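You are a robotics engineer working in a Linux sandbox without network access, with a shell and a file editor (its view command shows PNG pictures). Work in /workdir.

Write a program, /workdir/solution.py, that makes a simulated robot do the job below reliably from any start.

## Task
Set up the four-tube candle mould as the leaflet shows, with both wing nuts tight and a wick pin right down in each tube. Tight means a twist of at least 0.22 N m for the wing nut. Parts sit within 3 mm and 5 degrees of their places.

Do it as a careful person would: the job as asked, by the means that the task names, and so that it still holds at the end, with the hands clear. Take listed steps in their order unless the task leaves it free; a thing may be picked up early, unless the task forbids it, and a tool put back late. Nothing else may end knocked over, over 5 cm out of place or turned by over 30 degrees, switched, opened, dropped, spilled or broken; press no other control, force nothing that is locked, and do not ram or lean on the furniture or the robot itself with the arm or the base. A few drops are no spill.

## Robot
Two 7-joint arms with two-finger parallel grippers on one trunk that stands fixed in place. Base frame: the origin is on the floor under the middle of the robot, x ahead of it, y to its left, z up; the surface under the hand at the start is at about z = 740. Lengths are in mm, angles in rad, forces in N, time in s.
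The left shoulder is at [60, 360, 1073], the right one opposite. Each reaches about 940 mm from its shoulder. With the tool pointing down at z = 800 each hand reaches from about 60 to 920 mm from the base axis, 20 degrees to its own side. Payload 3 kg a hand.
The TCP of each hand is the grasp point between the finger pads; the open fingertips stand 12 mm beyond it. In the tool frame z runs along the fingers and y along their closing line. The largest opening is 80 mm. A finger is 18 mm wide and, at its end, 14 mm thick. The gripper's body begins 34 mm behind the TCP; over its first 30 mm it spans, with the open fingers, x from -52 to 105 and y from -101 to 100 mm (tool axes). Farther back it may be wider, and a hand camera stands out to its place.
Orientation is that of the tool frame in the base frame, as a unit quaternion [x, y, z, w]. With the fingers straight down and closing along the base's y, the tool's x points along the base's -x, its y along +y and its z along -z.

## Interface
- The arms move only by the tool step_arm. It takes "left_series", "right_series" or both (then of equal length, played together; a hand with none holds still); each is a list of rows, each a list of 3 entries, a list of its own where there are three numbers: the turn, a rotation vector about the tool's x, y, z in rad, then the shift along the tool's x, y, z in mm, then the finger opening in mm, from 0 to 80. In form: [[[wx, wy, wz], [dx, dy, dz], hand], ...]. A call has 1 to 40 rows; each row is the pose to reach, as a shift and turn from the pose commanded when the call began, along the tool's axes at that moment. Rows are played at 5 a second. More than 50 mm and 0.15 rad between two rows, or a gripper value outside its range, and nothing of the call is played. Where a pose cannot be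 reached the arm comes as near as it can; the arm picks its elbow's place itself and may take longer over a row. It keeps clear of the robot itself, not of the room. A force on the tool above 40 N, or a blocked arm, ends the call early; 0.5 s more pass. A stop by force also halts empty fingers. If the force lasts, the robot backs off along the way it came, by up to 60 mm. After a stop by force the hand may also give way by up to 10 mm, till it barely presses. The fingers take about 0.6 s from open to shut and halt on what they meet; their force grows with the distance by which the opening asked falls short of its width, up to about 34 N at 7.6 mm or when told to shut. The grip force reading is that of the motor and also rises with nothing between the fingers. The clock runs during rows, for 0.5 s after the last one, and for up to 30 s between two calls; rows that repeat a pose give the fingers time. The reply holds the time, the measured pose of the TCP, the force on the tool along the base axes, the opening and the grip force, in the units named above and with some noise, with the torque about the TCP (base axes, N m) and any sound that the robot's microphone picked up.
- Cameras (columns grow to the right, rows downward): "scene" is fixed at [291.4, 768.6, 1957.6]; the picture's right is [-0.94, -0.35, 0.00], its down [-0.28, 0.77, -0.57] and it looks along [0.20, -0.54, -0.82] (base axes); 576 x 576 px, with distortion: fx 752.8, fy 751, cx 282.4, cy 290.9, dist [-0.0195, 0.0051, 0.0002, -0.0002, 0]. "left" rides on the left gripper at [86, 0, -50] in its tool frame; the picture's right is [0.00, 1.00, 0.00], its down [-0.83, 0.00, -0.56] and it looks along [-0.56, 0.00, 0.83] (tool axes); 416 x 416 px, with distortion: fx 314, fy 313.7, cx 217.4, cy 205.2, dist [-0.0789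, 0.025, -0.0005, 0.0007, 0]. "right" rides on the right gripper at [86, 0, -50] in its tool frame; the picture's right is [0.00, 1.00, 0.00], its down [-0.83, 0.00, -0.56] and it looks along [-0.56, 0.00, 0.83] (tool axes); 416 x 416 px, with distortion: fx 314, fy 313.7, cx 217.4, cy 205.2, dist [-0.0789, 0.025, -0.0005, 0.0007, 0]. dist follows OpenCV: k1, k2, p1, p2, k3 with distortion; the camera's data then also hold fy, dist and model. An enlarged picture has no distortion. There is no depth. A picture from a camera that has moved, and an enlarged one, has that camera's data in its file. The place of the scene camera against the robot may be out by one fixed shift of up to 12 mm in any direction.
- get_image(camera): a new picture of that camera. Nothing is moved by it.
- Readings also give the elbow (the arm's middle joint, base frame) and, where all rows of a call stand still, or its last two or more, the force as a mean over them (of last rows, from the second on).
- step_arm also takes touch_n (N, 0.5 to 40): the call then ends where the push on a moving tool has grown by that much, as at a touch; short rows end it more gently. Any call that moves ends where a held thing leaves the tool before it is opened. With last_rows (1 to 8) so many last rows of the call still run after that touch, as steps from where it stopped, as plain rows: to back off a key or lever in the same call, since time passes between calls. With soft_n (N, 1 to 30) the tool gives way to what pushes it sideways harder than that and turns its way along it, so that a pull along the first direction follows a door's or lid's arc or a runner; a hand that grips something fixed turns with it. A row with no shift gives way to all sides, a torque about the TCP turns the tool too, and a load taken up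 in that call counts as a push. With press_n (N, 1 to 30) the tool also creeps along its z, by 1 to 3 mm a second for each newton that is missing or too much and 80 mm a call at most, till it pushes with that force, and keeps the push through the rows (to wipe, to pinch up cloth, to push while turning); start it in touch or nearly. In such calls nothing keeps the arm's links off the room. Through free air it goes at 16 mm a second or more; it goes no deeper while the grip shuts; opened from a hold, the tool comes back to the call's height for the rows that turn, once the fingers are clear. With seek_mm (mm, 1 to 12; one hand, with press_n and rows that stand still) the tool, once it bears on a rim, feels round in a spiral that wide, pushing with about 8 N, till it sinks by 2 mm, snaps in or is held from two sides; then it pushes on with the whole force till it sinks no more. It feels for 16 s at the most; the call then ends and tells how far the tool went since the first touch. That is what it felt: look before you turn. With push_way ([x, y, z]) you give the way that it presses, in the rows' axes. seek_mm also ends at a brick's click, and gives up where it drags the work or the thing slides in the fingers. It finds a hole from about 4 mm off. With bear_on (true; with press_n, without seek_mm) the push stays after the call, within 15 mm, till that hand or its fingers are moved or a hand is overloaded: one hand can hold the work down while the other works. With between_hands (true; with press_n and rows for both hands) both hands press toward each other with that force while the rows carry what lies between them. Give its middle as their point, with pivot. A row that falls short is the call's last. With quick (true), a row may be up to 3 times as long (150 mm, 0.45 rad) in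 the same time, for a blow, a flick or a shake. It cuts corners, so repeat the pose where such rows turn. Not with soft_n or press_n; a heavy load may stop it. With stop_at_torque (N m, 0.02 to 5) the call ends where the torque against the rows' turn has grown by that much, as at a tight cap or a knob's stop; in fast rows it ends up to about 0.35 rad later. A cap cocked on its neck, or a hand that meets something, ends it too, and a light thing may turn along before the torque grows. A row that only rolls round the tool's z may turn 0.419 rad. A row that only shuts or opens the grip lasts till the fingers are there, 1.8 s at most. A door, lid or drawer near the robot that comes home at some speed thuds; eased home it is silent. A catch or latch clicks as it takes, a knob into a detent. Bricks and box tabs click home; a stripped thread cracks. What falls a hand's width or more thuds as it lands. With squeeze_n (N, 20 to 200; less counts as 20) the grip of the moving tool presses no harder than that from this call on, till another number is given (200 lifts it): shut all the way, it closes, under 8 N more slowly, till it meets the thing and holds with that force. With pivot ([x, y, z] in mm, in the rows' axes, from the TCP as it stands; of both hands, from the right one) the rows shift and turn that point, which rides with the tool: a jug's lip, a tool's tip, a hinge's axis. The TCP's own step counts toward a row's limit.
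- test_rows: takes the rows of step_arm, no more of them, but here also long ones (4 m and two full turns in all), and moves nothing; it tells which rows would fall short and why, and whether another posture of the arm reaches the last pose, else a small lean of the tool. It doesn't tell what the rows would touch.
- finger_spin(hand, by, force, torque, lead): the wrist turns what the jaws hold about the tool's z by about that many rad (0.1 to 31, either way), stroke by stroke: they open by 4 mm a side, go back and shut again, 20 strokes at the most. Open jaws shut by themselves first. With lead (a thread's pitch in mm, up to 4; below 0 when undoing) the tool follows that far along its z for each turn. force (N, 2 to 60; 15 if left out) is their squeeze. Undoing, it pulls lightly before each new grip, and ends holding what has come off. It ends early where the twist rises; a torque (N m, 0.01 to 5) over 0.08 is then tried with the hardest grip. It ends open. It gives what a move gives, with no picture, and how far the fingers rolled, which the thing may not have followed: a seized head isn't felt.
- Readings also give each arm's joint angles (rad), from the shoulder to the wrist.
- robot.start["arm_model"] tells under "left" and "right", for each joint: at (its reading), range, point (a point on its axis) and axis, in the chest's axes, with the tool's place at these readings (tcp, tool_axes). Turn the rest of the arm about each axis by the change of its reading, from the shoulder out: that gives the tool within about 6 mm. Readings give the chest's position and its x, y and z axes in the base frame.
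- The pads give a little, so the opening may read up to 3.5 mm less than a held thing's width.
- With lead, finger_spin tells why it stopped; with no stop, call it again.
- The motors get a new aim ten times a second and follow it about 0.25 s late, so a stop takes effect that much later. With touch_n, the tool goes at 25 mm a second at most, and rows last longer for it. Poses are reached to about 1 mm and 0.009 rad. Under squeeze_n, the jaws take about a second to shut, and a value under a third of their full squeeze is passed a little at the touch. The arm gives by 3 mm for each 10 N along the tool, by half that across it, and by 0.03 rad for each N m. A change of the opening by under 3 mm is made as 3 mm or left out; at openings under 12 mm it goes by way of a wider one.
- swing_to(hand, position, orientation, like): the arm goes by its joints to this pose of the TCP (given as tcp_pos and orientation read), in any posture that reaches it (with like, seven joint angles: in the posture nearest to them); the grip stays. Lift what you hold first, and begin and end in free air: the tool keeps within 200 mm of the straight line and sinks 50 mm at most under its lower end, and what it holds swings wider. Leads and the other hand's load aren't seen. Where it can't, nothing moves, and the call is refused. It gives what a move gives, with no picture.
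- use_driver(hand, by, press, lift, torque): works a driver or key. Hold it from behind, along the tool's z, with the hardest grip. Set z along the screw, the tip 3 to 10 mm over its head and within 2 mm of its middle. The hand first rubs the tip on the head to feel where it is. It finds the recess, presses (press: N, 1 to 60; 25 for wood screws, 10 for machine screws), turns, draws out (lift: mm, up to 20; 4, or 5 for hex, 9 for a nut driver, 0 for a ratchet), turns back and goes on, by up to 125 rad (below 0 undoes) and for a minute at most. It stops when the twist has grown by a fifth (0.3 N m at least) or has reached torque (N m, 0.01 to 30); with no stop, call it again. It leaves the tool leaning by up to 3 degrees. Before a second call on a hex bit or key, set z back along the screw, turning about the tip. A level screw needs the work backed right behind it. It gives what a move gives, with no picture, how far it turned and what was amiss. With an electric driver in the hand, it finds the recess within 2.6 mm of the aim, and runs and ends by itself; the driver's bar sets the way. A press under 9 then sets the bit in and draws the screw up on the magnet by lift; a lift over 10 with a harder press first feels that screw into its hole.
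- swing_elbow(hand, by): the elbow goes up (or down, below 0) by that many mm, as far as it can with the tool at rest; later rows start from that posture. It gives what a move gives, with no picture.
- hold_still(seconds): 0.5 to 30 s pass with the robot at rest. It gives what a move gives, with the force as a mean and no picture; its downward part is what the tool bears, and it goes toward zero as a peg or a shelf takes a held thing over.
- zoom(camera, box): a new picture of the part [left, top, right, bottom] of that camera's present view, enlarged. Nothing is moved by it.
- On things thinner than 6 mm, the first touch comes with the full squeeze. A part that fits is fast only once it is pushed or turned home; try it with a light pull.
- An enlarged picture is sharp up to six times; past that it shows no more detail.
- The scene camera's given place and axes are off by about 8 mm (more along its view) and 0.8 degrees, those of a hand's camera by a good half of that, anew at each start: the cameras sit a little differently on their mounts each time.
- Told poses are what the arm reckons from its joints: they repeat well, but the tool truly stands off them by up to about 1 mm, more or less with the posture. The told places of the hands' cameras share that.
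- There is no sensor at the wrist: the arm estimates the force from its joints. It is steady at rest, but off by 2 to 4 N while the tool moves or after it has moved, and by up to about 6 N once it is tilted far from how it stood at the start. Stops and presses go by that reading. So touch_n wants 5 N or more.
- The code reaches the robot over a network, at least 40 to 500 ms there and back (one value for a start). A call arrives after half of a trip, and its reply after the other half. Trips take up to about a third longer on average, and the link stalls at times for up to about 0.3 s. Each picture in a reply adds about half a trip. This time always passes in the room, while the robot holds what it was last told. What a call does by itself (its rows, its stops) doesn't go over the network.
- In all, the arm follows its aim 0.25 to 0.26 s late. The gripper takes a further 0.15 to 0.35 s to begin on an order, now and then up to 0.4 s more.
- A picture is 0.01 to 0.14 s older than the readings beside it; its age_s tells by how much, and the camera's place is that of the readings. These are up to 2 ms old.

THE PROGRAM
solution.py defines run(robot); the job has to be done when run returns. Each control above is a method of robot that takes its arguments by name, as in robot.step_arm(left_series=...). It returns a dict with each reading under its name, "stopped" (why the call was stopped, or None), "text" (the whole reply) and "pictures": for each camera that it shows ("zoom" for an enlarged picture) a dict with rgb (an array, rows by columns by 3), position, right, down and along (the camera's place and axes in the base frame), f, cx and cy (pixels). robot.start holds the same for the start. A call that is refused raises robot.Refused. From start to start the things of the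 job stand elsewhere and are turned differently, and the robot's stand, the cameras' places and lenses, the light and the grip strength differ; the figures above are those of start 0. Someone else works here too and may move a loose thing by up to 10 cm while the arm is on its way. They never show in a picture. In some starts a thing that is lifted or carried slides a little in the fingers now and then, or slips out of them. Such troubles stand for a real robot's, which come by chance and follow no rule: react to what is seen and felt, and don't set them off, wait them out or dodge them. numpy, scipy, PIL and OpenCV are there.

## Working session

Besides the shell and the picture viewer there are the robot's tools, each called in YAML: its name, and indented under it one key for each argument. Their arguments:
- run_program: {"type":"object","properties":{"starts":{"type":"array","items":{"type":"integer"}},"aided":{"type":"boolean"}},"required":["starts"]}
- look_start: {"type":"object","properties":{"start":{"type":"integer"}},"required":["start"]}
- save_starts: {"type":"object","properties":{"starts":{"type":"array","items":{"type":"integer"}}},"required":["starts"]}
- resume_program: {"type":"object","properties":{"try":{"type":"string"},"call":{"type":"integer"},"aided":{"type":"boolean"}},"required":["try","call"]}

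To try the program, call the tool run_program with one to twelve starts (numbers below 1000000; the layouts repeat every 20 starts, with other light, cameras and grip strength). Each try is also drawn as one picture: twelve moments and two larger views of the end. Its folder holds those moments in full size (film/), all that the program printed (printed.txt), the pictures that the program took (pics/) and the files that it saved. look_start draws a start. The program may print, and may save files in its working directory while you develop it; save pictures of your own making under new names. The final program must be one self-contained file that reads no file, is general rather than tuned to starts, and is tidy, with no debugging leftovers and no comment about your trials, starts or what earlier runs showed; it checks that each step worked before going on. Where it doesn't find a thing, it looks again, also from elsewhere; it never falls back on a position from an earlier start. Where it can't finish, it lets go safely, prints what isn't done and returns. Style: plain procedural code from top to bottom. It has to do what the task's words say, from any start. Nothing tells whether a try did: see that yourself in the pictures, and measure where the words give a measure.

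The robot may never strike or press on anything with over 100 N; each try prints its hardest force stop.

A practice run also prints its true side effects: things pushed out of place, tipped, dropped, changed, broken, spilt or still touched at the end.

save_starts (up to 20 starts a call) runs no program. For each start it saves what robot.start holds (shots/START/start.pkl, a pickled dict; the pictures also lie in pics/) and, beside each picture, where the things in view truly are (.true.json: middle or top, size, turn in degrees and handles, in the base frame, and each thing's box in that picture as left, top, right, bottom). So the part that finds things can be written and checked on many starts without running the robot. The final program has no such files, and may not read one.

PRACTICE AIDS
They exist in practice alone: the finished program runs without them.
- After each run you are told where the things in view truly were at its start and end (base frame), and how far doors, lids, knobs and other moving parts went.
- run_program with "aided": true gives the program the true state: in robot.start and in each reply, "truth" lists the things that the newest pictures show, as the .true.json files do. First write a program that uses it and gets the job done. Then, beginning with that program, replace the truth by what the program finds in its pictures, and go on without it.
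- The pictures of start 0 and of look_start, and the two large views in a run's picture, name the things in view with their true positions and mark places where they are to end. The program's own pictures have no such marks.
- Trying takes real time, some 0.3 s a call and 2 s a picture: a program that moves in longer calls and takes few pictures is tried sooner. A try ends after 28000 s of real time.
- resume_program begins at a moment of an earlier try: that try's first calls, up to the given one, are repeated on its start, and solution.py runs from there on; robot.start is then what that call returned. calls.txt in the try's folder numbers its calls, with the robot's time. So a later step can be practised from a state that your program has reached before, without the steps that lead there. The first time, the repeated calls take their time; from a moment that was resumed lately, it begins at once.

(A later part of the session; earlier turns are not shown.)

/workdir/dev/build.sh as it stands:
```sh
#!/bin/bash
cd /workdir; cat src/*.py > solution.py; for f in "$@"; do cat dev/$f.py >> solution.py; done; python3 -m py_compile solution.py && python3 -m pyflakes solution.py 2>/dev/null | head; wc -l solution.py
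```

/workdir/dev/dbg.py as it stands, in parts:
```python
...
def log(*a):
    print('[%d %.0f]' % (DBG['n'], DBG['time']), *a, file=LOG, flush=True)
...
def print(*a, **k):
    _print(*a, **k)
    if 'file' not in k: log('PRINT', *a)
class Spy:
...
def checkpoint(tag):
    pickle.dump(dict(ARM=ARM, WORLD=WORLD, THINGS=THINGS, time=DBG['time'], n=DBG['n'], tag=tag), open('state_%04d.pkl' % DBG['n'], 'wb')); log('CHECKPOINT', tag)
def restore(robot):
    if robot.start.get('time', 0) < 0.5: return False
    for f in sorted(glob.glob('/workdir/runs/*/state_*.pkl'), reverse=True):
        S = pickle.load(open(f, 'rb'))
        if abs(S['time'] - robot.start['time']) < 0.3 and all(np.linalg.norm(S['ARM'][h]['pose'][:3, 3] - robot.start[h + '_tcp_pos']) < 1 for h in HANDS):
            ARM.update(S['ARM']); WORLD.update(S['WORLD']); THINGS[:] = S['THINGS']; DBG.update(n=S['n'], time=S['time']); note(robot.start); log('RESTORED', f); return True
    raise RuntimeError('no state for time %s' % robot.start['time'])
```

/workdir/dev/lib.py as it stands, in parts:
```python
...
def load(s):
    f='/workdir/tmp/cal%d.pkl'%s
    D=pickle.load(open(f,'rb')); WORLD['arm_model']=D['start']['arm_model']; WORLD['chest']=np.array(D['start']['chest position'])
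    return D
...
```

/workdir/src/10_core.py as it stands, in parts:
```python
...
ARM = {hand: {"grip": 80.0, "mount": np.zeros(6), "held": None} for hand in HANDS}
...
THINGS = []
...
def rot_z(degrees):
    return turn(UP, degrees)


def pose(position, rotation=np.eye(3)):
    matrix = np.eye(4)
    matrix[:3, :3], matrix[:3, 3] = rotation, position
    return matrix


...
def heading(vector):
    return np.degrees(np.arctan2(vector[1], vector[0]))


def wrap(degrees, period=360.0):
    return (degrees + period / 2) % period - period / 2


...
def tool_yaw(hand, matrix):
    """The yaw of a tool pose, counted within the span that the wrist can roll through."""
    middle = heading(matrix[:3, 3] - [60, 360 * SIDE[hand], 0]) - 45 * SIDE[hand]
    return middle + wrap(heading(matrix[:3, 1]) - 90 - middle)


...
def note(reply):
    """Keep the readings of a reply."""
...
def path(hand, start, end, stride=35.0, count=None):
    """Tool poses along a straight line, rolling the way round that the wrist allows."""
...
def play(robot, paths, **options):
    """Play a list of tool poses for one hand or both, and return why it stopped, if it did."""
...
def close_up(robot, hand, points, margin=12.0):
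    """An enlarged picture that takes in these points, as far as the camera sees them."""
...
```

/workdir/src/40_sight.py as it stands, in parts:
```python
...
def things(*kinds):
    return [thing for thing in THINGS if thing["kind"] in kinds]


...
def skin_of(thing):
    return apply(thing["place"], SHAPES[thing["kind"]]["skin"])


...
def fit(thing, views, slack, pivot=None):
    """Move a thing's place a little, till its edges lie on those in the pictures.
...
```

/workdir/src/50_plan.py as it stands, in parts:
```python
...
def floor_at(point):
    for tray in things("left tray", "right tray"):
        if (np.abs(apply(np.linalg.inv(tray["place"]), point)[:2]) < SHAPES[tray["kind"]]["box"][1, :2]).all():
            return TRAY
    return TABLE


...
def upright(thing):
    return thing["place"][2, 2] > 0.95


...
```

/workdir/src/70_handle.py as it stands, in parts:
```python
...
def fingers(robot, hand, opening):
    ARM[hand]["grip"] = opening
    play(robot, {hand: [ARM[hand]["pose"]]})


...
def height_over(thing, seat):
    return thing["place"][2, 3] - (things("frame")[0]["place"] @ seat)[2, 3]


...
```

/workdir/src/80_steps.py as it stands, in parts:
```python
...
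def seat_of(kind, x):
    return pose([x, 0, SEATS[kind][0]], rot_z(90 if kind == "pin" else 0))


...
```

```bash
cd /workdir && cut -c1-520 runs/011_start0/log.txt; ls runs/011_start0/pics | tail -9; python3 - <<'EOF'
import cv2,glob,numpy as np
f=sorted(glob.glob('/workdir/runs/011_start0/pics/*.png'))[-8:]
a=[cv2.resize(cv2.imread(x),(380,380)) for x in f]
cv2.imwrite('/workdir/tmp/a.png',np.vstack([np.hstack(a[:4]),np.hstack(a[4:])]))
EOF
```

```text
[181 406] RESTORED /workdir/runs/010_start0/state_0181.pkl
[181 406] TAKE nut right cost 0.7 lean 0 yaw 90  open 55 [ 456.28 -287.71  764.92]
[184 413]   fit#1 nut  [ 0.14 -0.21  0.74] [0.   0.   0.48] sup 0.89 at [ 456.42 -287.92  744.67]
[185 416] step_arm r {'touch_n': 8.0} pos [ 456.5 -287.7  765.8] F [ 1.2 -1.3  0.3] M [0.23 0.18 0.04] open 54.7 | 
[187 419]   width 41.1
[189 424]   fit#2 nut held [-0.54  0.36  0.87] [ 0.01 -0.32  0.  ] sup 0.82 at [462.76 -20.16 933.23]
[189 424]   fit#3 frame  [-0.28 -0.2  -0.14] [ 0.    0.   -0.03] sup 0.70 at [576.63  26.86 740.39]
[191 426]   fit#4 nut held [ 0.27 -0.28 -0.25] [ 0.06 -0.08 -0.  ] sup 0.84 at [461.56 -21.75 911.28]
[191 426]   fit#5 frame  [ 0.13  0.14 -0.06] [ 0.    0.   -0.02] sup 0.70 at [576.78  26.97 740.33]
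[191 426] CHECKPOINT lined up
[192 429] step_arm r {'touch_n': 7.0} pos [461.6 -22.3 923.5] F [ 0.  -0.7  0.2] M [ 0.08 -0.03 -0.06] open 41.1 | stopped in row 11 (right hand): the force on the tool changed by as much as was asked; the commanded pose now lies on the row's line, as far along as the tool got
[192 429] touch height 7.35 yaw 38 F [ 0.  -0.7  0.2] M [ 0.08 -0.03 -0.06] open 41.1 j7 0.13
[193 429] CHECKPOINT touched
[194 431] step_arm r {'press_n': 5} pos [461.6 -22.2 923.3] F [ 0.5 -3.3  5.5] M [0.23 0.27 0.01] open 41.1 | 
[194 431] turn height 7.15 yaw -2 F [ 0.5 -3.3  5.5] M [0.23 0.27 0.01] open 41.1 j7 0.81
[195 432] step_arm r {'press_n': 5} pos [461.6 -22.2 923.1] F [-2.  -1.3  6.3] M [ 0.11 -0.18 -0.04] open 41.1 | 
[195 432] turn height 6.95 yaw -42 F [-2.  -1.3  6.3] M [ 0.11 -0.18 -0.04] open 41.1 j7 1.50
[196 434] step_arm r {'press_n': 5} pos [461.6 -22.  922.9] F [ 0.4 -2.1  0.8] M [ 0.13  0.06 -0.01] open 41.1 | 
[196 434] turn height 6.75 yaw -82 F [ 0.4 -2.1  0.8] M [ 0.13  0.06 -0.01] open 41.1 j7 2.09
[198 436] step_arm r {'touch_n': 6} pos [461.6 -22.  922.9] F [-0.6 -0.9 -0.4] M [ 0.1   0.04 -0.03] open 41.1 | stopped in row 4 (right hand): the force on the tool changed by as much as was asked; the commanded pose now lies on the row's line, as far along as the tool got
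[198 436] pull height 6.75 yaw -82 F [-0.6 -0.9 -0.4] M [ 0.1   0.04 -0.03] open 41.1 j7 2.06
[202 476] finger_spin r {'hand': 'right', 'by': 6.3, 'lead': 1.25, 'force': 20, 'torque': 0.3} pos [461.7 -22.1 922.6] F [ 0.2 -2.2  1.5] M [0.29 0.07 0.01] open 63.4 | fingers rolled: 6.301 strokes: 4
[202 476] spin height 6.75 yaw 96 F [ 0.2 -2.2  1.5] M [0.29 0.07 0.01] open 63.4 j7 -0.97
[204 545] finger_spin r {'hand': 'right', 'by': 31, 'lead': 1.25, 'force': 20, 'torque': 0.3} pos [461.4 -22.2 920.3] F [-1.3 -0.3  0.8] M [-0.03 -0.07 -0.04] open 63.4 | fingers rolled: 18.5 strokes: 7
[204 545] spin height 6.75 yaw -64 F [-1.3 -0.3  0.8] M [-0.03 -0.07 -0.04] open 63.4 j7 1.83
232_zoom.png
234_zoom.json
234_zoom.png
236_zoom.json
236_zoom.png
239_zoom.json
239_zoom.png
242_zoom.json
242_zoom.png
```

View /workdir/tmp/a.png

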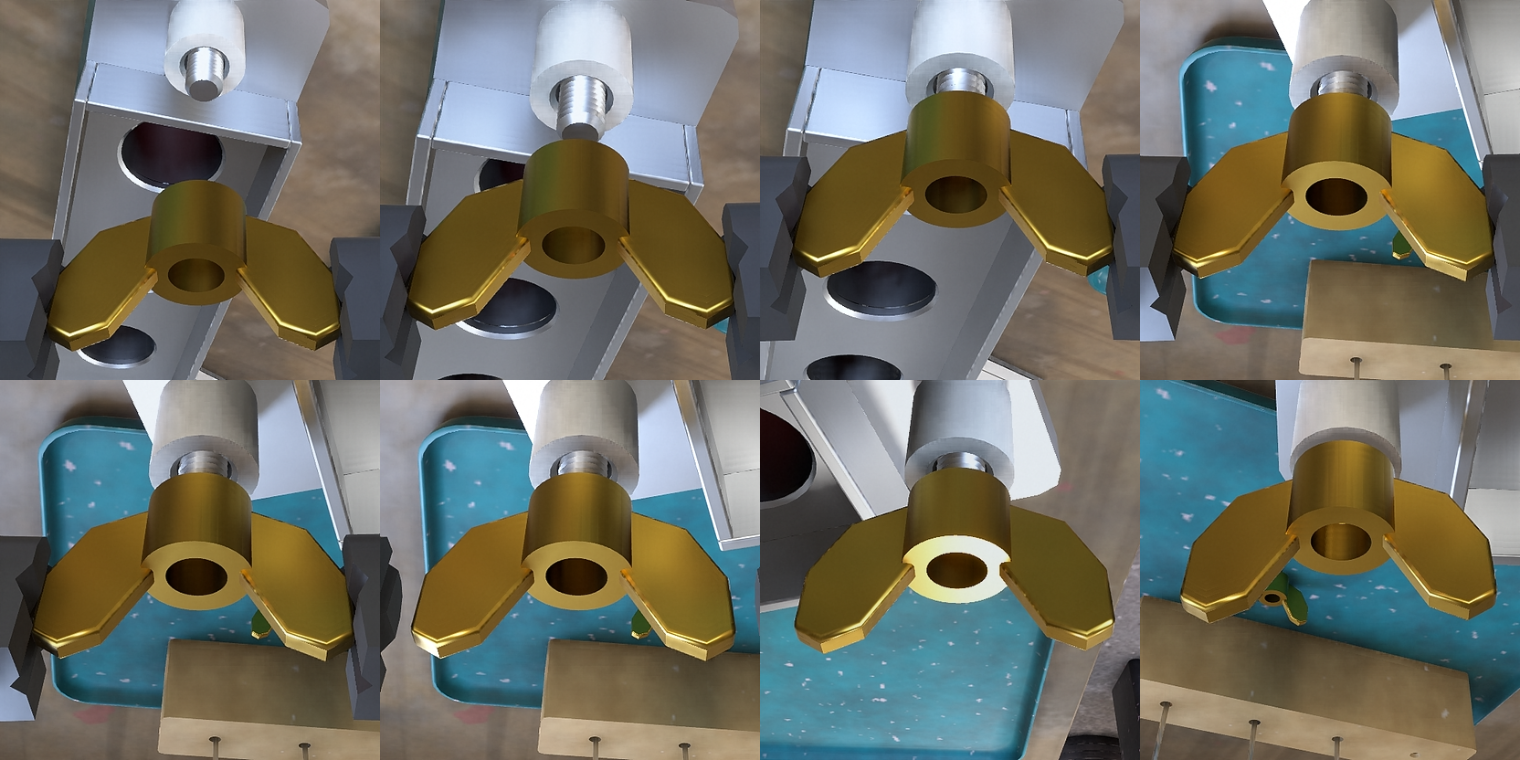

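```bash
cd /workdir && cat > dev/x_nut.py <<'EOF'
def run(robot):
    robot = Spy(robot); restore(robot); hand = 'right'; nut = ARM[hand]['held']; seat = seat_of('nut', -125)
    def rep(tag): log(tag, 'z %.2f' % ARM[hand]['pose'][2, 3], 'yaw %.0f' % tool_yaw(hand, ARM[hand]['pose']), 'j7 %.2f' % ARM[hand]['angles'][6], {k: v for k, v in DBG['last'].items() if not k.startswith(('left', 'right', 'chest', 'text', 'pic'))})
    ARM[hand]['held'] = None
    for k in range(4):
        r = note(robot.finger_spin(hand=hand, by=31, lead=1.25, force=20, torque=0.3)); rep('spin'); ARM[hand]['grip'] = ARM[hand]['opening']
        close_up(robot, hand, skin_of(nut)); checkpoint('spun')
EOF
dev/build.sh dbg x_nut; grep -n "" runs/011_start0/calls.txt | sed -n '190,196p'
```

```text
1324 solution.py
190:190 425.7 s step_arm
191:191 425.8 s zoom
192:192 429.1 s step_arm
193:193 429.2 s zoom
194:194 430.8 s step_arm
195:195 432.4 s step_arm
196:196 434.0 s step_arm
```

resume_program:
  try: "011_start0"
  call: 193

```text
start 0: the program ran to its end; ended at 618 s after 8 calls; force stops 0; side effects: none; picture: runs/012_start0/film.png
truly, at the start (base frame, mm): mould frame middle [576.0, 27.0, 821.0], turned -157.0 degrees; tip former middle [427.0, 377.0, 759.0], turned -89.0 degrees; mould tube middle [567.0, 380.0, 799.0], turned -89.0 degrees; wick pin middle [500.0, -358.0, 826.0], turned -89.0 degrees; tip former middle [429.0, 292.0, 759.0], turned -89.0 degrees; mould tube middle [569.0, 295.0, 799.0], turned -89.0 degrees; wick pin middle [552.0, -357.0, 826.0], turned -89.0 degrees; tip former middle [509.0, 376.0, 759.0], turned -62.0 degrees; mould tube middle [655.0, 418.0, 799.0], turned -22.0 degrees; wick pin middle [603.0, -355.0, 826.0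], turned -89.0 degrees; tip former middle [514.0, 305.0, 759.0], turned -4.0 degrees; mould tube middle [659.0, 321.0, 799.0], turned 61.0 degrees; wick pin middle [782.0, -234.0, 744.0], turned 38.0 degrees; pouring trough middle [555.0, -210.0, 756.0], turned 1.0 degrees; spacer middle [592.0, -303.0, 752.0], turned -43.0 degrees; spacer middle [676.0, -296.0, 752.0], turned 17.0 degrees
truly, at the end (base frame, mm): mould frame middle [576.0, 26.0, 821.0], turned -157.0 degrees; tip former middle [648.0, 57.0, 761.0], turned 159.0 degrees; mould tube middle [504.0, -4.0, 819.0], turned -96.0 degrees; tip former middle [504.0, -4.0, 761.0], turned -96.0 degrees; mould tube middle [600.0, 36.0, 819.0], turned -96.0 degrees; tip former middle [600.0, 37.0, 761.0], turned 142.0 degrees; mould tube middle [552.0, 16.0, 819.0], turned -29.0 degrees; wick pin middle [603.0, -355.0, 826.0], turned -89.0 degrees; tip former middle [552.0, 16.0, 761.0], turned 123.0 degrees; mould tube middle [649.0, 57.0, 819.0], turned -67.0 degrees; wick pin middle [782.0, -234.0, 744.0], turned 38.0 degrees; pouring trough middle [576.0, 27.0, 880.0], turned 23.0 degrees; spacer middle [692.0, 75.0, 886.0], turned 54.0 degrees; spacer middle [461.0, -23.0, 886.0], turned -36.0 degrees; wing nut middle [461.0, -22.0, 906.0], turned 22.0 degrees; trough tray middle [556.0, -278.0, 746.0], turned -89.0 degrees
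```

```bash
cd /workdir && cut -c1-620 runs/012_start0/log.txt; python3 - <<'EOF'
import cv2,glob,numpy as np
f=sorted(glob.glob('/workdir/runs/012_start0/pics/*.png'))[-4:]
a=[cv2.resize(cv2.imread(x),(330,330)) for x in f]
cv2.imwrite('/workdir/tmp/a.png',np.hstack(a[:4]))
EOF
```

```text
[193 429] RESTORED /workdir/runs/011_start0/state_0193.pkl
[194 496] finger_spin r {'hand': 'right', 'by': 31, 'lead': 1.25, 'force': 20, 'torque': 0.3} pos [461.2 -22.1 919.7] F [ 0.9 -2.  -0.5] M [0.16 0.1  0.05] open 62.4 | fingers rolled: 17.279 strokes: 7
[194 496] spin z 919.70 yaw -53 j7 1.65 {'stopped': None, 'time': 495.9, 'fingers rolled': 17.279, 'strokes': 7}
[195 496] CHECKPOINT spun
[196 561] finger_spin r {'hand': 'right', 'by': 31, 'lead': 1.25, 'force': 20, 'torque': 0.3} pos [461.5 -22.5 916.7] F [-0.3 -1.3  0.8] M [ 0.16 -0.01 -0.09] open 63.4 | fingers rolled: 15.708 strokes: 6
[196 561] spin z 916.70 yaw -53 j7 1.66 {'stopped': None, 'time': 561.4, 'fingers rolled': 15.708, 'strokes': 6}
[197 561] CHECKPOINT spun
[198 602] finger_spin r {'hand': 'right', 'by': 31, 'lead': 1.25, 'force': 20, 'torque': 0.3} pos [461.5 -22.8 913.7] F [-1.9 -2.5  0.9] M [ 0.28 -0.07 -0.04] open 14.1 | fingers rolled: 3.194 strokes: 3 stopped: the grip shut on nothing
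[198 602] spin z 913.70 yaw 87 j7 -0.77 {'stopped': 'the grip shut on nothing', 'time': 601.9, 'fingers rolled': 3.194, 'strokes': 3}
[199 602] CHECKPOINT spun
[200 617] finger_spin r {'hand': 'right', 'by': 31, 'lead': 1.25, 'force': 20, 'torque': 0.3} pos [461.4 -22.5 913.7] F [-0.8 -1.6  0.1] M [ 0.08 -0.1  -0.07] open 23.7 | fingers rolled: 1.606 strokes: 3 stopped: the twist at the wrist rose to the torque asked for
[200 617] spin z 913.70 yaw -7 j7 0.87 {'stopped': 'the twist at the wrist rose to the torque asked for', 'time': 617.4, 'fingers rolled': 1.606, 'strokes': 3}
[201 617] CHECKPOINT spun
```

View /workdir/tmp/a.png

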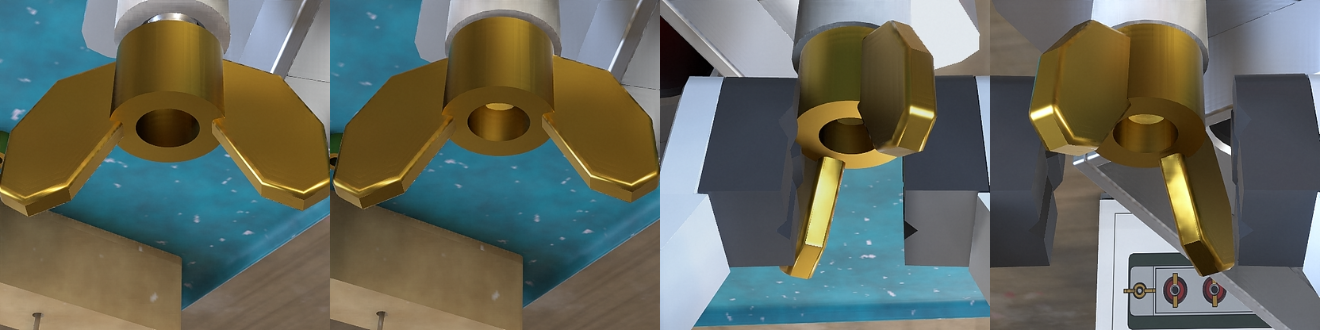

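```bash
cd /workdir && cat > dev/x_nut.py <<'EOF'
def run(robot):
    robot = Spy(robot); restore(robot); hand = 'right'
    nut = [t for t in things('nut') if t['place'][2, 3] > 850][0]; frame = things('frame')[0]
    def look():
        v = [close_up(robot, hand, skin_of(nut))]
        fit(nut, v, (1, 1, 3, 0, 0, 20)); fit(nut, v, (0.5, 0.5, 1, 0, 0, 4))
        log('nut height %.2f yaw %.1f tool yaw %.1f z %.1f' % (height_over(nut, seat_of('nut', -125)), wrap(heading(nut['place'][:3, 0]) - 90, 180), tool_yaw(hand, ARM[hand]['pose']), ARM[hand]['pose'][2, 3]))
    def turnby(deg, step, **k):
        T = ARM[hand]['pose']; n = int(np.ceil(abs(deg) / step))
        return play(robot, {hand: [T @ pose([0, 0, 0], rot_z(deg * min(i, n) / n)) for i in range(1, n + 4)]}, **k)
    def rep(tag): log(tag, 'yaw %.1f' % tool_yaw(hand, ARM[hand]['pose']), 'M', ARM[hand]['moment'], 'F', ARM[hand]['force'], 'open', ARM[hand]['opening'])
    nut['place'] = ARM[hand]['pose'] @ ARM[hand]['hold']
    look()
    for k in range(6): note(robot.hold_still(seconds=1)); rep('idle')
    turnby(-180, 22); rep('back'); look()
    fingers(robot, hand, 0); rep('shut')
    tight = 0
    for k in range(30):
        turnby(6, 3); rep('turn')
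        if abs(ARM[hand]['moment'][2]) > 0.5: break
    log(DBG['last']['text'][:900].replace('\n', ' | '))
    for k in range(3): note(robot.hold_still(seconds=1)); rep('hold')
    fingers(robot, hand, 60); rep('open')
    nut['place'] = ARM[hand]['pose'] @ ARM[hand]['hold']; look()
EOF
dev/build.sh dbg x_nut
```

```text
1341 solution.py
```

resume_program:
  try: "012_start0"
  call: 197

```text
start 0: the program ran to its end; ended at 631 s after 46 calls; force stops 0; side effects: none; picture: runs/013_start0/film.png
truly, at the start (base frame, mm): mould frame middle [576.0, 27.0, 821.0], turned -157.0 degrees; tip former middle [427.0, 377.0, 759.0], turned -89.0 degrees; mould tube middle [567.0, 380.0, 799.0], turned -89.0 degrees; wick pin middle [500.0, -358.0, 826.0], turned -89.0 degrees; tip former middle [429.0, 292.0, 759.0], turned -89.0 degrees; mould tube middle [569.0, 295.0, 799.0], turned -89.0 degrees; wick pin middle [552.0, -357.0, 826.0], turned -89.0 degrees; tip former middle [509.0, 376.0, 759.0], turned -62.0 degrees; mould tube middle [655.0, 418.0, 799.0], turned -22.0 degrees; wick pin middle [603.0, -355.0, 826.0], turned -89.0 degrees; tip former middle [514.0, 305.0, 759.0], turned -4.0 degrees; mould tube middle [659.0, 321.0, 799.0], turned 61.0 degrees; wick pin middle [782.0, -234.0, 744.0], turned 38.0 degrees; pouring trough middle [555.0, -210.0, 756.0], turned 1.0 degrees; spacer middle [592.0, -303.0, 752.0], turned -43.0 degrees; spacer middle [676.0, -296.0, 752.0], turned 17.0 degrees
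truly, at the end (base frame, mm): mould frame middle [576.0, 26.0, 821.0], turned -157.0 degrees; tip former middle [648.0, 57.0, 761.0], turned 159.0 degrees; mould tube middle [504.0, -4.0, 819.0], turned -96.0 degrees; wick pin middle [500.0, -358.0, 826.0], turned -89.0 degrees; tip former middle [504.0, -4.0, 761.0], turned -96.0 degrees; mould tube middle [600.0, 36.0, 819.0], turned -96.0 degrees; wick pin middle [552.0, -357.0, 826.0], turned -89.0 degrees; tip former middle [600.0, 37.0, 761.0], turned 142.0 degrees; mould tube middle [552.0, 16.0, 819.0], turned -29.0 degrees; wick pin middle [603.0, -355.0, 826.0], turned -89.0 degrees; tip former middle [552.0, 16.0, 761.0], turned 123.0 degrees; mould tube middle [649.0, 57.0, 819.0], turned -67.0 degrees; wick pin middle [782.0, -234.0, 744.0], turned 38.0 degrees; pouring trough middle [576.0, 27.0, 880.0], turned 23.0 degrees; spacer middle [692.0, 75.0, 886.0], turned 54.0 degrees; spacer middle [461.0, -23.0, 886.0], turned -36.0 degrees
```

```bash
cd /workdir && grep -v hold_still runs/013_start0/log.txt | cut -c1-900
```

```text
[197 561] RESTORED /workdir/runs/012_start0/state_0197.pkl
[198 561]   fit#1 nut  [-0.07  0.    0.28] [-0.  -0.   2.2] sup 0.79 at [461.68 -22.39 895.47]
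[198 561]   fit#2 nut  [-0.02  0.01  0.01] [-0.   -0.   -0.02] sup 0.79 at [461.66 -22.37 895.48]
[198 561] nut height 0.95 yaw -51.3 tool yaw -53.5 z 916.8
[199 564] idle yaw -53.5 M [ 0.16 -0.01 -0.08] F [-0.5 -1.4  0.7] open 63.4
[200 565] idle yaw -53.5 M [ 0.19  0.   -0.1 ] F [-0.4 -1.5  0.7] open 63.4
[201 567] idle yaw -53.5 M [ 0.18 -0.01 -0.08] F [-0.4 -1.5  0.7] open 63.4
[202 568] idle yaw -53.5 M [ 0.16 -0.01 -0.08] F [-0.5 -1.3  0.6] open 63.4
[203 570] idle yaw -53.5 M [ 0.16 -0.01 -0.07] F [-0.5 -1.4  0.6] open 63.4
[204 572] idle yaw -53.5 M [ 0.16 -0.03 -0.09] F [-0.5 -1.3  0.6] open 63.4
[206 575] back yaw 126.6 M [-0.17  0.07 -0.06] F [0.  1.2 0.1] open 63.4
[207 575]   fit#3 nut  [-0.58  0.17 -0.1 ] [ 0.   -0.   -1.16] sup 0.84 at [461.08 -22.22 895.38]
[207 575]   fit#4 nut  [ 0. -0.  0.] [-0.  0. -0.] sup 0.84 at [461.08 -22.22 895.38]
[207 575] nut height 0.85 yaw -52.5 tool yaw 126.6 z 916.8
[208 577] shut yaw 126.6 M [-0.16  0.03 -0.05] F [0.  0.9 0. ] open 41.1
[209 579] turn yaw 120.8 M [-0.13 -0.08 -0.03] F [-1.   1.4  0.1] open 41.1
[210 580] turn yaw 114.6 M [-0.12  0.02 -0.05] F [-0.6  0.5  0.2] open 41.1
[211 582] turn yaw 109.0 M [-0.07  0.05  0.01] F [-0.3  0.3  0. ] open 41.1
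[212 584] turn yaw 102.7 M [-0.05 -0.02 -0.01] F [-0.3  0.3  0.1] open 41.1
[213 585] turn yaw 96.9 M [ 0.01  0.02 -0.02] F [-0.4 -0.8  0.1] open 41.1
[214 587] turn yaw 90.9 M [ 0.   -0.09 -0.09] F [-1.  -0.3  0.7] open 41.1
[215 588] turn yaw 84.7 M [-0.09 -0.14  0.09] F [-1.1  0.2 -0.2] open 41.1
[216 590] turn yaw 78.9 M [-0.02  0.04  0.06] F [-0.1  0.   0.3] open 41.1
[217 592] turn yaw 72.8 M [-0.03  0.05  0.05] F [0.1 0.4 0.7] open 41.1
[218 593] turn yaw 66.9 M [ 0.04 -0.22  0.03] F [-4.5 -0.5  1.2] open 41.1
[219 595] turn yaw 61.0 M [-0.03 -0.06 -0.02] F [-3.5 -0.6  0.8] open 41.1
[220 596] turn yaw 54.6 M [-0.17 -0.03 -0.09] F [-3.  -0.2  1.2] open 41.1
[221 598] turn yaw 48.7 M [-0.25 -0.05 -0.06] F [-4.7  0.5  0.5] open 41.1
[222 600] turn yaw 43.1 M [ 0.01 -0.06 -0.09] F [-4.2 -0.9  0. ] open 41.1
[223 601] turn yaw 36.7 M [-0.11 -0.11  0.04] F [-3.2 -0.6 -0.3] open 41.1
[224 603] turn yaw 31.0 M [-0.22 -0.1   0.03] F [-3.5  0.1  0. ] open 41.1
[225 604] turn yaw 24.5 M [ 0.04 -0.23 -0.12] F [-3.  -2.6  1.3] open 41.1
[226 606] turn yaw 18.8 M [ 0.02 -0.04  0.01] F [-2.3 -2.9  0.6] open 41.1
[227 607] turn yaw 12.7 M [ 0.25  0.12 -0.02] F [-2.5 -2.2 -0.2] open 41.1
[228 609] turn yaw 7.0 M [ 0.21  0.23 -0.06] F [-2.6 -2.1  0.1] open 41.1
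[229 610] turn yaw 0.8 M [ 0.17  0.08 -0.08] F [-2.3 -3.3  1.4] open 41.1
[230 612] turn yaw -5.5 M [0.16 0.01 0.08] F [-3.9 -2.5  1.9] open 41.1
[231 614] turn yaw -11.4 M [ 0.2  -0.01 -0.05] F [-3.  -2.2  0.9] open 41.1
[232 615] turn yaw -17.0 M [0.17 0.04 0.08] F [-2.1 -1.8  0.9] open 41.1
[233 617] turn yaw -23.2 M [0.14 0.06 0.11] F [-2.2 -1.7  1.3] open 41.1
[234 618] turn yaw -29.2 M [0.2  0.04 0.09] F [ 0.3 -0.6  0.9] open 41.1
[235 620] turn yaw -35.1 M [ 0.11 -0.03  0.11] F [0.4 2.2 1.8] open 41.1
[236 622] turn yaw -41.2 M [0.2  0.06 0.08] F [0.3 1.4 1.7] open 41.1
[237 623] turn yaw -47.2 M [ 0.13 -0.05  0.13] F [-0.6  3.1  2. ] open 41.1
[238 625] turn yaw -53.0 M [ 0.21 -0.12  0.1 ] F [-1.1  1.2  1.8] open 41.1
[238 625] time: 624.8 | left_tcp_pos: [329.5, 598.9, 1102.0] | left_orientation: [-0.26, 0.966, 0.001, 0.0] | left_wrist_force: [-0.3, 0.2, 0.0] | left_mean force: [-0.3, 0.17, -0.06] | left_moment: [-0.01, -0.05, 0.16] | left_opening: 43.0 | left_grasp_force: 0.0 | left_joint angles: [-0.742, -0.614, 0.016, 2.576, 0.009, 1.18, -0.208] | left_elbow: [-24.0, 281.1, 1379.1] | right_tcp_pos: [461.1, -22.0, 916.2] | right_orientation: [0.446, 0.895, 0.007, -0.001] | right_wrist_force: [-1.1, 1.2, 1.8] | right_mean force: [-0.93, 1.29, 1.67] | right_moment: [0.21, -0.12, 0.1] | right_opening: 41.1 | right_grasp_force: 34.1 | right_joint angles: [0.503, 0.161, 0.195, 2.314, -0.037, 0.658, 1.649] | right_elbow: [166.9, -283.1, 1372.1] | right joints allow a turn about the tool's z of: [0.349, -5.934] | chest position: [-0.1, -0.0, 1072.8] | chest axes: [[1.0, 0.0, 0.0], [0.0, 1.0, -0.0001], [0.
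[239 626] hold yaw -53.0 M [ 0.19 -0.09  0.08] F [-1.2  1.3  1.7] open 41.1
[240 628] hold yaw -53.1 M [ 0.2  -0.07  0.06] F [-1.   1.3  1.6] open 41.1
[241 630] hold yaw -53.1 M [ 0.2  -0.08  0.07] F [-1.1  1.3  1.7] open 41.1
[242 630] open yaw -53.1 M [ 0.22 -0.04 -0.06] F [-0.9 -1.6  1.4] open 60.2
[243 630]   fit#5 nut  [-0.46  0.34 -1.25] [0.   0.   2.21] sup 0.79 at [461.57 -22.71 894.53]
[243 630]   fit#6 nut  [ 0. -0. -0.] [ 0. -0.  0.] sup 0.79 at [461.57 -22.71 894.53]
[243 630] nut height -0.00 yaw -50.9 tool yaw -53.1 z 917.4
```

```bash
cd /workdir && python3 - <<'EOF'
s=open('dev/x_nut.py').read()
a=s.index("    for k in range(6): note(robot.hold_still")
s=s[:a]+'''    turnby(-180, 22); fingers(robot, hand, 0); turnby(180, 22, stop_at_torque=0.33); rep('fast'); fingers(robot, hand, 55); rep('open')
    turnby(-180, 22); rep('back')
    def still():
        play(robot, {hand: [ARM[hand]['pose']] * 2}); return ARM[hand]['moment'][2]
    for torque in (0.25, 0.33, 0.33, 0.45, 0.6, 0.8):
        fingers(robot, hand, 0); y = tool_yaw(hand, ARM[hand]['pose'])
        turnby(90, 6, stop_at_torque=torque); rep('stopped'); a = still()
        turnby(3, 3); b = still()
        fingers(robot, hand, 55); c = still(); log('asked', torque, 'turned %.0f' % (y - tool_yaw(hand, ARM[hand]['pose'])), 'twists %.2f %.2f' % (a - c, b - c))
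        nut['place'] = ARM[hand]['pose'] @ ARM[hand]['hold']; look()
        if ARM[hand]['angles'][6] > 0.4: turnby(-180, 22)
'''
open('dev/x_nut.py','w').write(s)
EOF
dev/build.sh dbg x_nut
```

```text
1341 solution.py
```

resume_program:
  try: "012_start0"
  call: 197

```text
start 0: the program ran to its end; ended at 638 s after 59 calls; force stops 0; side effects: none; picture: runs/014_start0/film.png
truly, at the start (base frame, mm): mould frame middle [576.0, 27.0, 821.0], turned -157.0 degrees; tip former middle [427.0, 377.0, 759.0], turned -89.0 degrees; mould tube middle [567.0, 380.0, 799.0], turned -89.0 degrees; wick pin middle [500.0, -358.0, 826.0], turned -89.0 degrees; tip former middle [429.0, 292.0, 759.0], turned -89.0 degrees; mould tube middle [569.0, 295.0, 799.0], turned -89.0 degrees; wick pin middle [552.0, -357.0, 826.0], turned -89.0 degrees; tip former middle [509.0, 376.0, 759.0], turned -62.0 degrees; mould tube middle [655.0, 418.0, 799.0], turned -22.0 degrees; wick pin middle [603.0, -355.0, 826.0], turned -89.0 degrees; tip former middle [514.0, 305.0, 759.0], turned -4.0 degrees; mould tube middle [659.0, 321.0, 799.0], turned 61.0 degrees; wick pin middle [782.0, -234.0, 744.0], turned 38.0 degrees; pouring trough middle [555.0, -210.0, 756.0], turned 1.0 degrees; spacer middle [592.0, -303.0, 752.0], turned -43.0 degrees; spacer middle [676.0, -296.0, 752.0], turned 17.0 degrees
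truly, at the end (base frame, mm): mould frame middle [576.0, 26.0, 821.0], turned -157.0 degrees; tip former middle [648.0, 57.0, 761.0], turned 160.0 degrees; mould tube middle [504.0, -4.0, 819.0], turned -96.0 degrees; tip former middle [504.0, -4.0, 761.0], turned -96.0 degrees; mould tube middle [600.0, 36.0, 819.0], turned -96.0 degrees; tip former middle [600.0, 37.0, 761.0], turned 142.0 degrees; mould tube middle [552.0, 16.0, 819.0], turned -29.0 degrees; wick pin middle [603.0, -355.0, 826.0], turned -89.0 degrees; tip former middle [552.0, 16.0, 761.0], turned 123.0 degrees; mould tube middle [649.0, 57.0, 819.0], turned -67.0 degrees; wick pin middle [782.0, -234.0, 744.0], turned 38.0 degrees; pouring trough middle [576.0, 27.0, 880.0], turned 23.0 degrees; spacer middle [692.0, 75.0, 886.0], turned 54.0 degrees; spacer middle [461.0, -23.0, 886.0], turned -36.0 degrees; wing nut middle [461.0, -23.0, 906.0], turned -7.0 degrees; trough tray middle [556.0, -278.0, 746.0], turned -89.0 degrees
```

```bash
cd /workdir && grep -v "fit#" runs/014_start0/log.txt | cut -c1-260
```

```text
[197 561] RESTORED /workdir/runs/012_start0/state_0197.pkl
[198 561] nut height 0.92 yaw -51.3 tool yaw -53.5 z 916.8
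[202 570] step_arm r {'stop_at_torque': 0.33} pos [461.1 -21.9 916.3] F [-1.2  3.   1. ] M [-0.05 -0.22  0.06] open 41.1 | 
[203 571] step_arm r {'stop_at_torque': 0.33} pos [461.1 -21.9 916.3] F [-1.6  3.1  0.9] M [-0.04 -0.18  0.01] open 41.1 | 
[203 571] fast yaw -53.2 M [-0.04 -0.18  0.01] F [-1.6  3.1  0.9] open 41.1
[204 573] open yaw -53.2 M [ 0.02 -0.26 -0.08] F [-1.4 -0.7  0.8] open 55.0
[206 576] back yaw 126.6 M [-0.08 -0.02 -0.08] F [0.8 0.5 1. ] open 55.0
[208 579] step_arm r {'stop_at_torque': 0.25} pos [461.6 -22.6 917.1] F [-1.8 -0.5  1.9] M [-0.06  0.01 -0.1 ] open 41.1 | stopped in row 3 (right hand): the torque grew by the amount asked; the commanded pose is now the measured one
[208 579] stopped yaw 122.4 M [-0.06  0.01 -0.1 ] F [-1.8 -0.5  1.9] open 41.1
[213 584] asked 0.25 turned 7 twists -0.02 0.14
[214 584] nut height 0.35 yaw -59.2 tool yaw 119.6 z 917.1
[216 587] step_arm r {'stop_at_torque': 0.33} pos [461.4 -22.4 917.1] F [-1.  -1.3  1.1] M [ 0.15 -0.17 -0.01] open 41.3 | stopped in row 2 (right hand): the torque grew by the amount asked; the commanded pose is now the measured one
[216 587] stopped yaw 117.1 M [ 0.15 -0.17 -0.01] F [-1.  -1.3  1.1] open 41.3
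[221 593] asked 0.33 turned 5 twists -0.13 0.14
[222 593] nut height 0.39 yaw -63.2 tool yaw 114.4 z 917.0
[224 596] step_arm r {'stop_at_torque': 0.33} pos [461.4 -22.3 917. ] F [-0.5  0.2  1. ] M [-0.05 -0.08 -0.15] open 41.0 | stopped in row 2 (right hand): the torque grew by the amount asked; the commanded pose is now the measured one
[224 596] stopped yaw 112.0 M [-0.05 -0.08 -0.15] F [-0.5  0.2  1. ] open 41.0
[229 602] asked 0.33 turned 5 twists -0.04 0.09
[230 602] nut height 0.25 yaw -62.5 tool yaw 109.4 z 916.8
[232 606] step_arm r {'stop_at_torque': 0.45} pos [461.4 -22.4 917.3] F [ 2.4  0.3 -1.3] M [ 0.07 -0.06 -0.07] open 13.9 | stopped in row 6 (right hand): the held thing left the tool; the commanded pose is now the measured one
[232 606] stopped yaw 78.8 M [ 0.07 -0.06 -0.07] F [ 2.4  0.3 -1.3] open 13.9
[237 612] asked 0.45 turned 34 twists -0.04 0.01
[238 612] nut height 0.33 yaw 86.9 tool yaw 75.9 z 917.3
[240 618] step_arm r {'stop_at_torque': 0.6} pos [461.1 -22.5 917.1] F [ 0.4 -0.7  0.7] M [ 0.14 -0.04  0.17] open 14.2 | stopped in row 15 (right hand): the torque grew by the amount asked; the commanded pose is now the measured one
[240 618] stopped yaw -8.1 M [ 0.14 -0.04  0.17] F [ 0.4 -0.7  0.7] open 14.2
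[245 624] asked 0.6 turned 87 twists 0.11 0.24
[246 624] nut height 0.40 yaw -19.1 tool yaw -11.5 z 917.0
[250 633] step_arm r {'stop_at_torque': 0.8} pos [461.4 -22.5 917. ] F [-0.2 -0.6  1.6] M [ 0.08 -0.04  0.44] open 14.6 | stopped in row 6 (right hand): the torque grew by the amount asked; the commanded pose is now the measured one
[250 633] stopped yaw 143.1 M [ 0.08 -0.04  0.44] F [-0.2 -0.6  1.6] open 14.6
[255 638] asked 0.8 turned 30 twists 0.42 0.51
[256 638] nut height -0.29 yaw -45.5 tool yaw 139.1 z 917.0
```

```bash
cd /workdir && cat > tmp/t.py <<'EOF'
import sys; sys.path.insert(0,'dev')
from lib import *
ims=[]
for s in range(20):
    THINGS[:]=pickle.load(open('tmp/things%d.pkl'%s,'rb')); o='%d '%s
    for t in things('nut','pin'):
        if not upright(t):
            P=t['place']; o+='| %s %s roll %.0f axis-elev %.0f low %.1f floor %d '%(t['kind'],P[:3,3].round(0),np.degrees(np.arcsin(P[2,0])),np.degrees(np.arcsin(P[2,2])),skin_of(t)[:,2].min(),floor_at(P[:3,3]))
    print(o)
EOF
python3 tmp/t.py
```

```text
0 | pin [ 808. -270.  749.] roll -3 axis-elev 3 low 741.6 floor 740 
1 | pin [ 691. -353.  753.] roll -5 axis-elev -16 low 739.1 floor 740 | nut [ 431. -249.  750.] roll -13 axis-elev 2 low 742.1 floor 744 
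2 | pin [ 630. -367.  750.] roll 18 axis-elev -8 low 739.8 floor 740 
3 | pin [ 735. -338.  749.] roll 17 axis-elev -3 low 740.8 floor 740 | nut [ 441. -341.  749.] roll -12 axis-elev 4 low 741.5 floor 744 
4 | nut [ 410. -275.  753.] roll 0 axis-elev -4 low 744.0 floor 744 
5 | nut [ 374. -309.  752.] roll -1 axis-elev 1 low 744.1 floor 744 
6 | pin [ 572. -293.  751.] roll 8 axis-elev -3 low 743.0 floor 744 | nut [ 434. -266.  751.] roll 0 axis-elev 5 low 743.2 floor 744 
7 | pin [ 746. -263.  750.] roll -2 axis-elev -3 low 742.4 floor 740 
8 | pin [ 710. -348.  747.] roll -4 axis-elev 2 low 740.4 floor 740 
9 | pin [ 786. -291.  749.] roll 5 axis-elev -4 low 740.8 floor 740 
10 | pin [ 600. -335.  752.] roll -2 axis-elev -4 low 743.3 floor 744 
11 | pin [ 712. -321.  749.] roll -17 axis-elev -4 low 740.5 floor 740 | nut [ 385. -257.  751.] roll -0 axis-elev 2 low 743.4 floor 744 
12 | pin [ 865. -297.  749.] roll -3 axis-elev 2 low 742.4 floor 740 | nut [ 574. -229.  751.] roll -2 axis-elev 4 low 743.0 floor 744 
13 | pin [ 823. -191.  749.] roll 18 axis-elev 2 low 741.3 floor 740 
14 | pin [ 659. -348.  747.] roll -8 axis-elev 2 low 740.8 floor 740 
15 | pin [ 592. -335.  751.] roll -3 axis-elev -2 low 743.2 floor 744 | nut [ 407. -329.  752.] roll -1 axis-elev 0 low 743.6 floor 744 | nut [ 342. -344.  751.] roll -0 axis-elev 4 low 742.7 floor 744 
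16 
17 | pin [ 698. -337.  748.] roll 5 axis-elev 3 low 740.0 floor 740 
18 
19 | pin [ 695. -259.  751.] roll 5 axis-elev -0 low 743.9 floor 744 | nut [ 412. -275.  751.] roll 1 axis-elev 2 low 743.0 floor 744 
```

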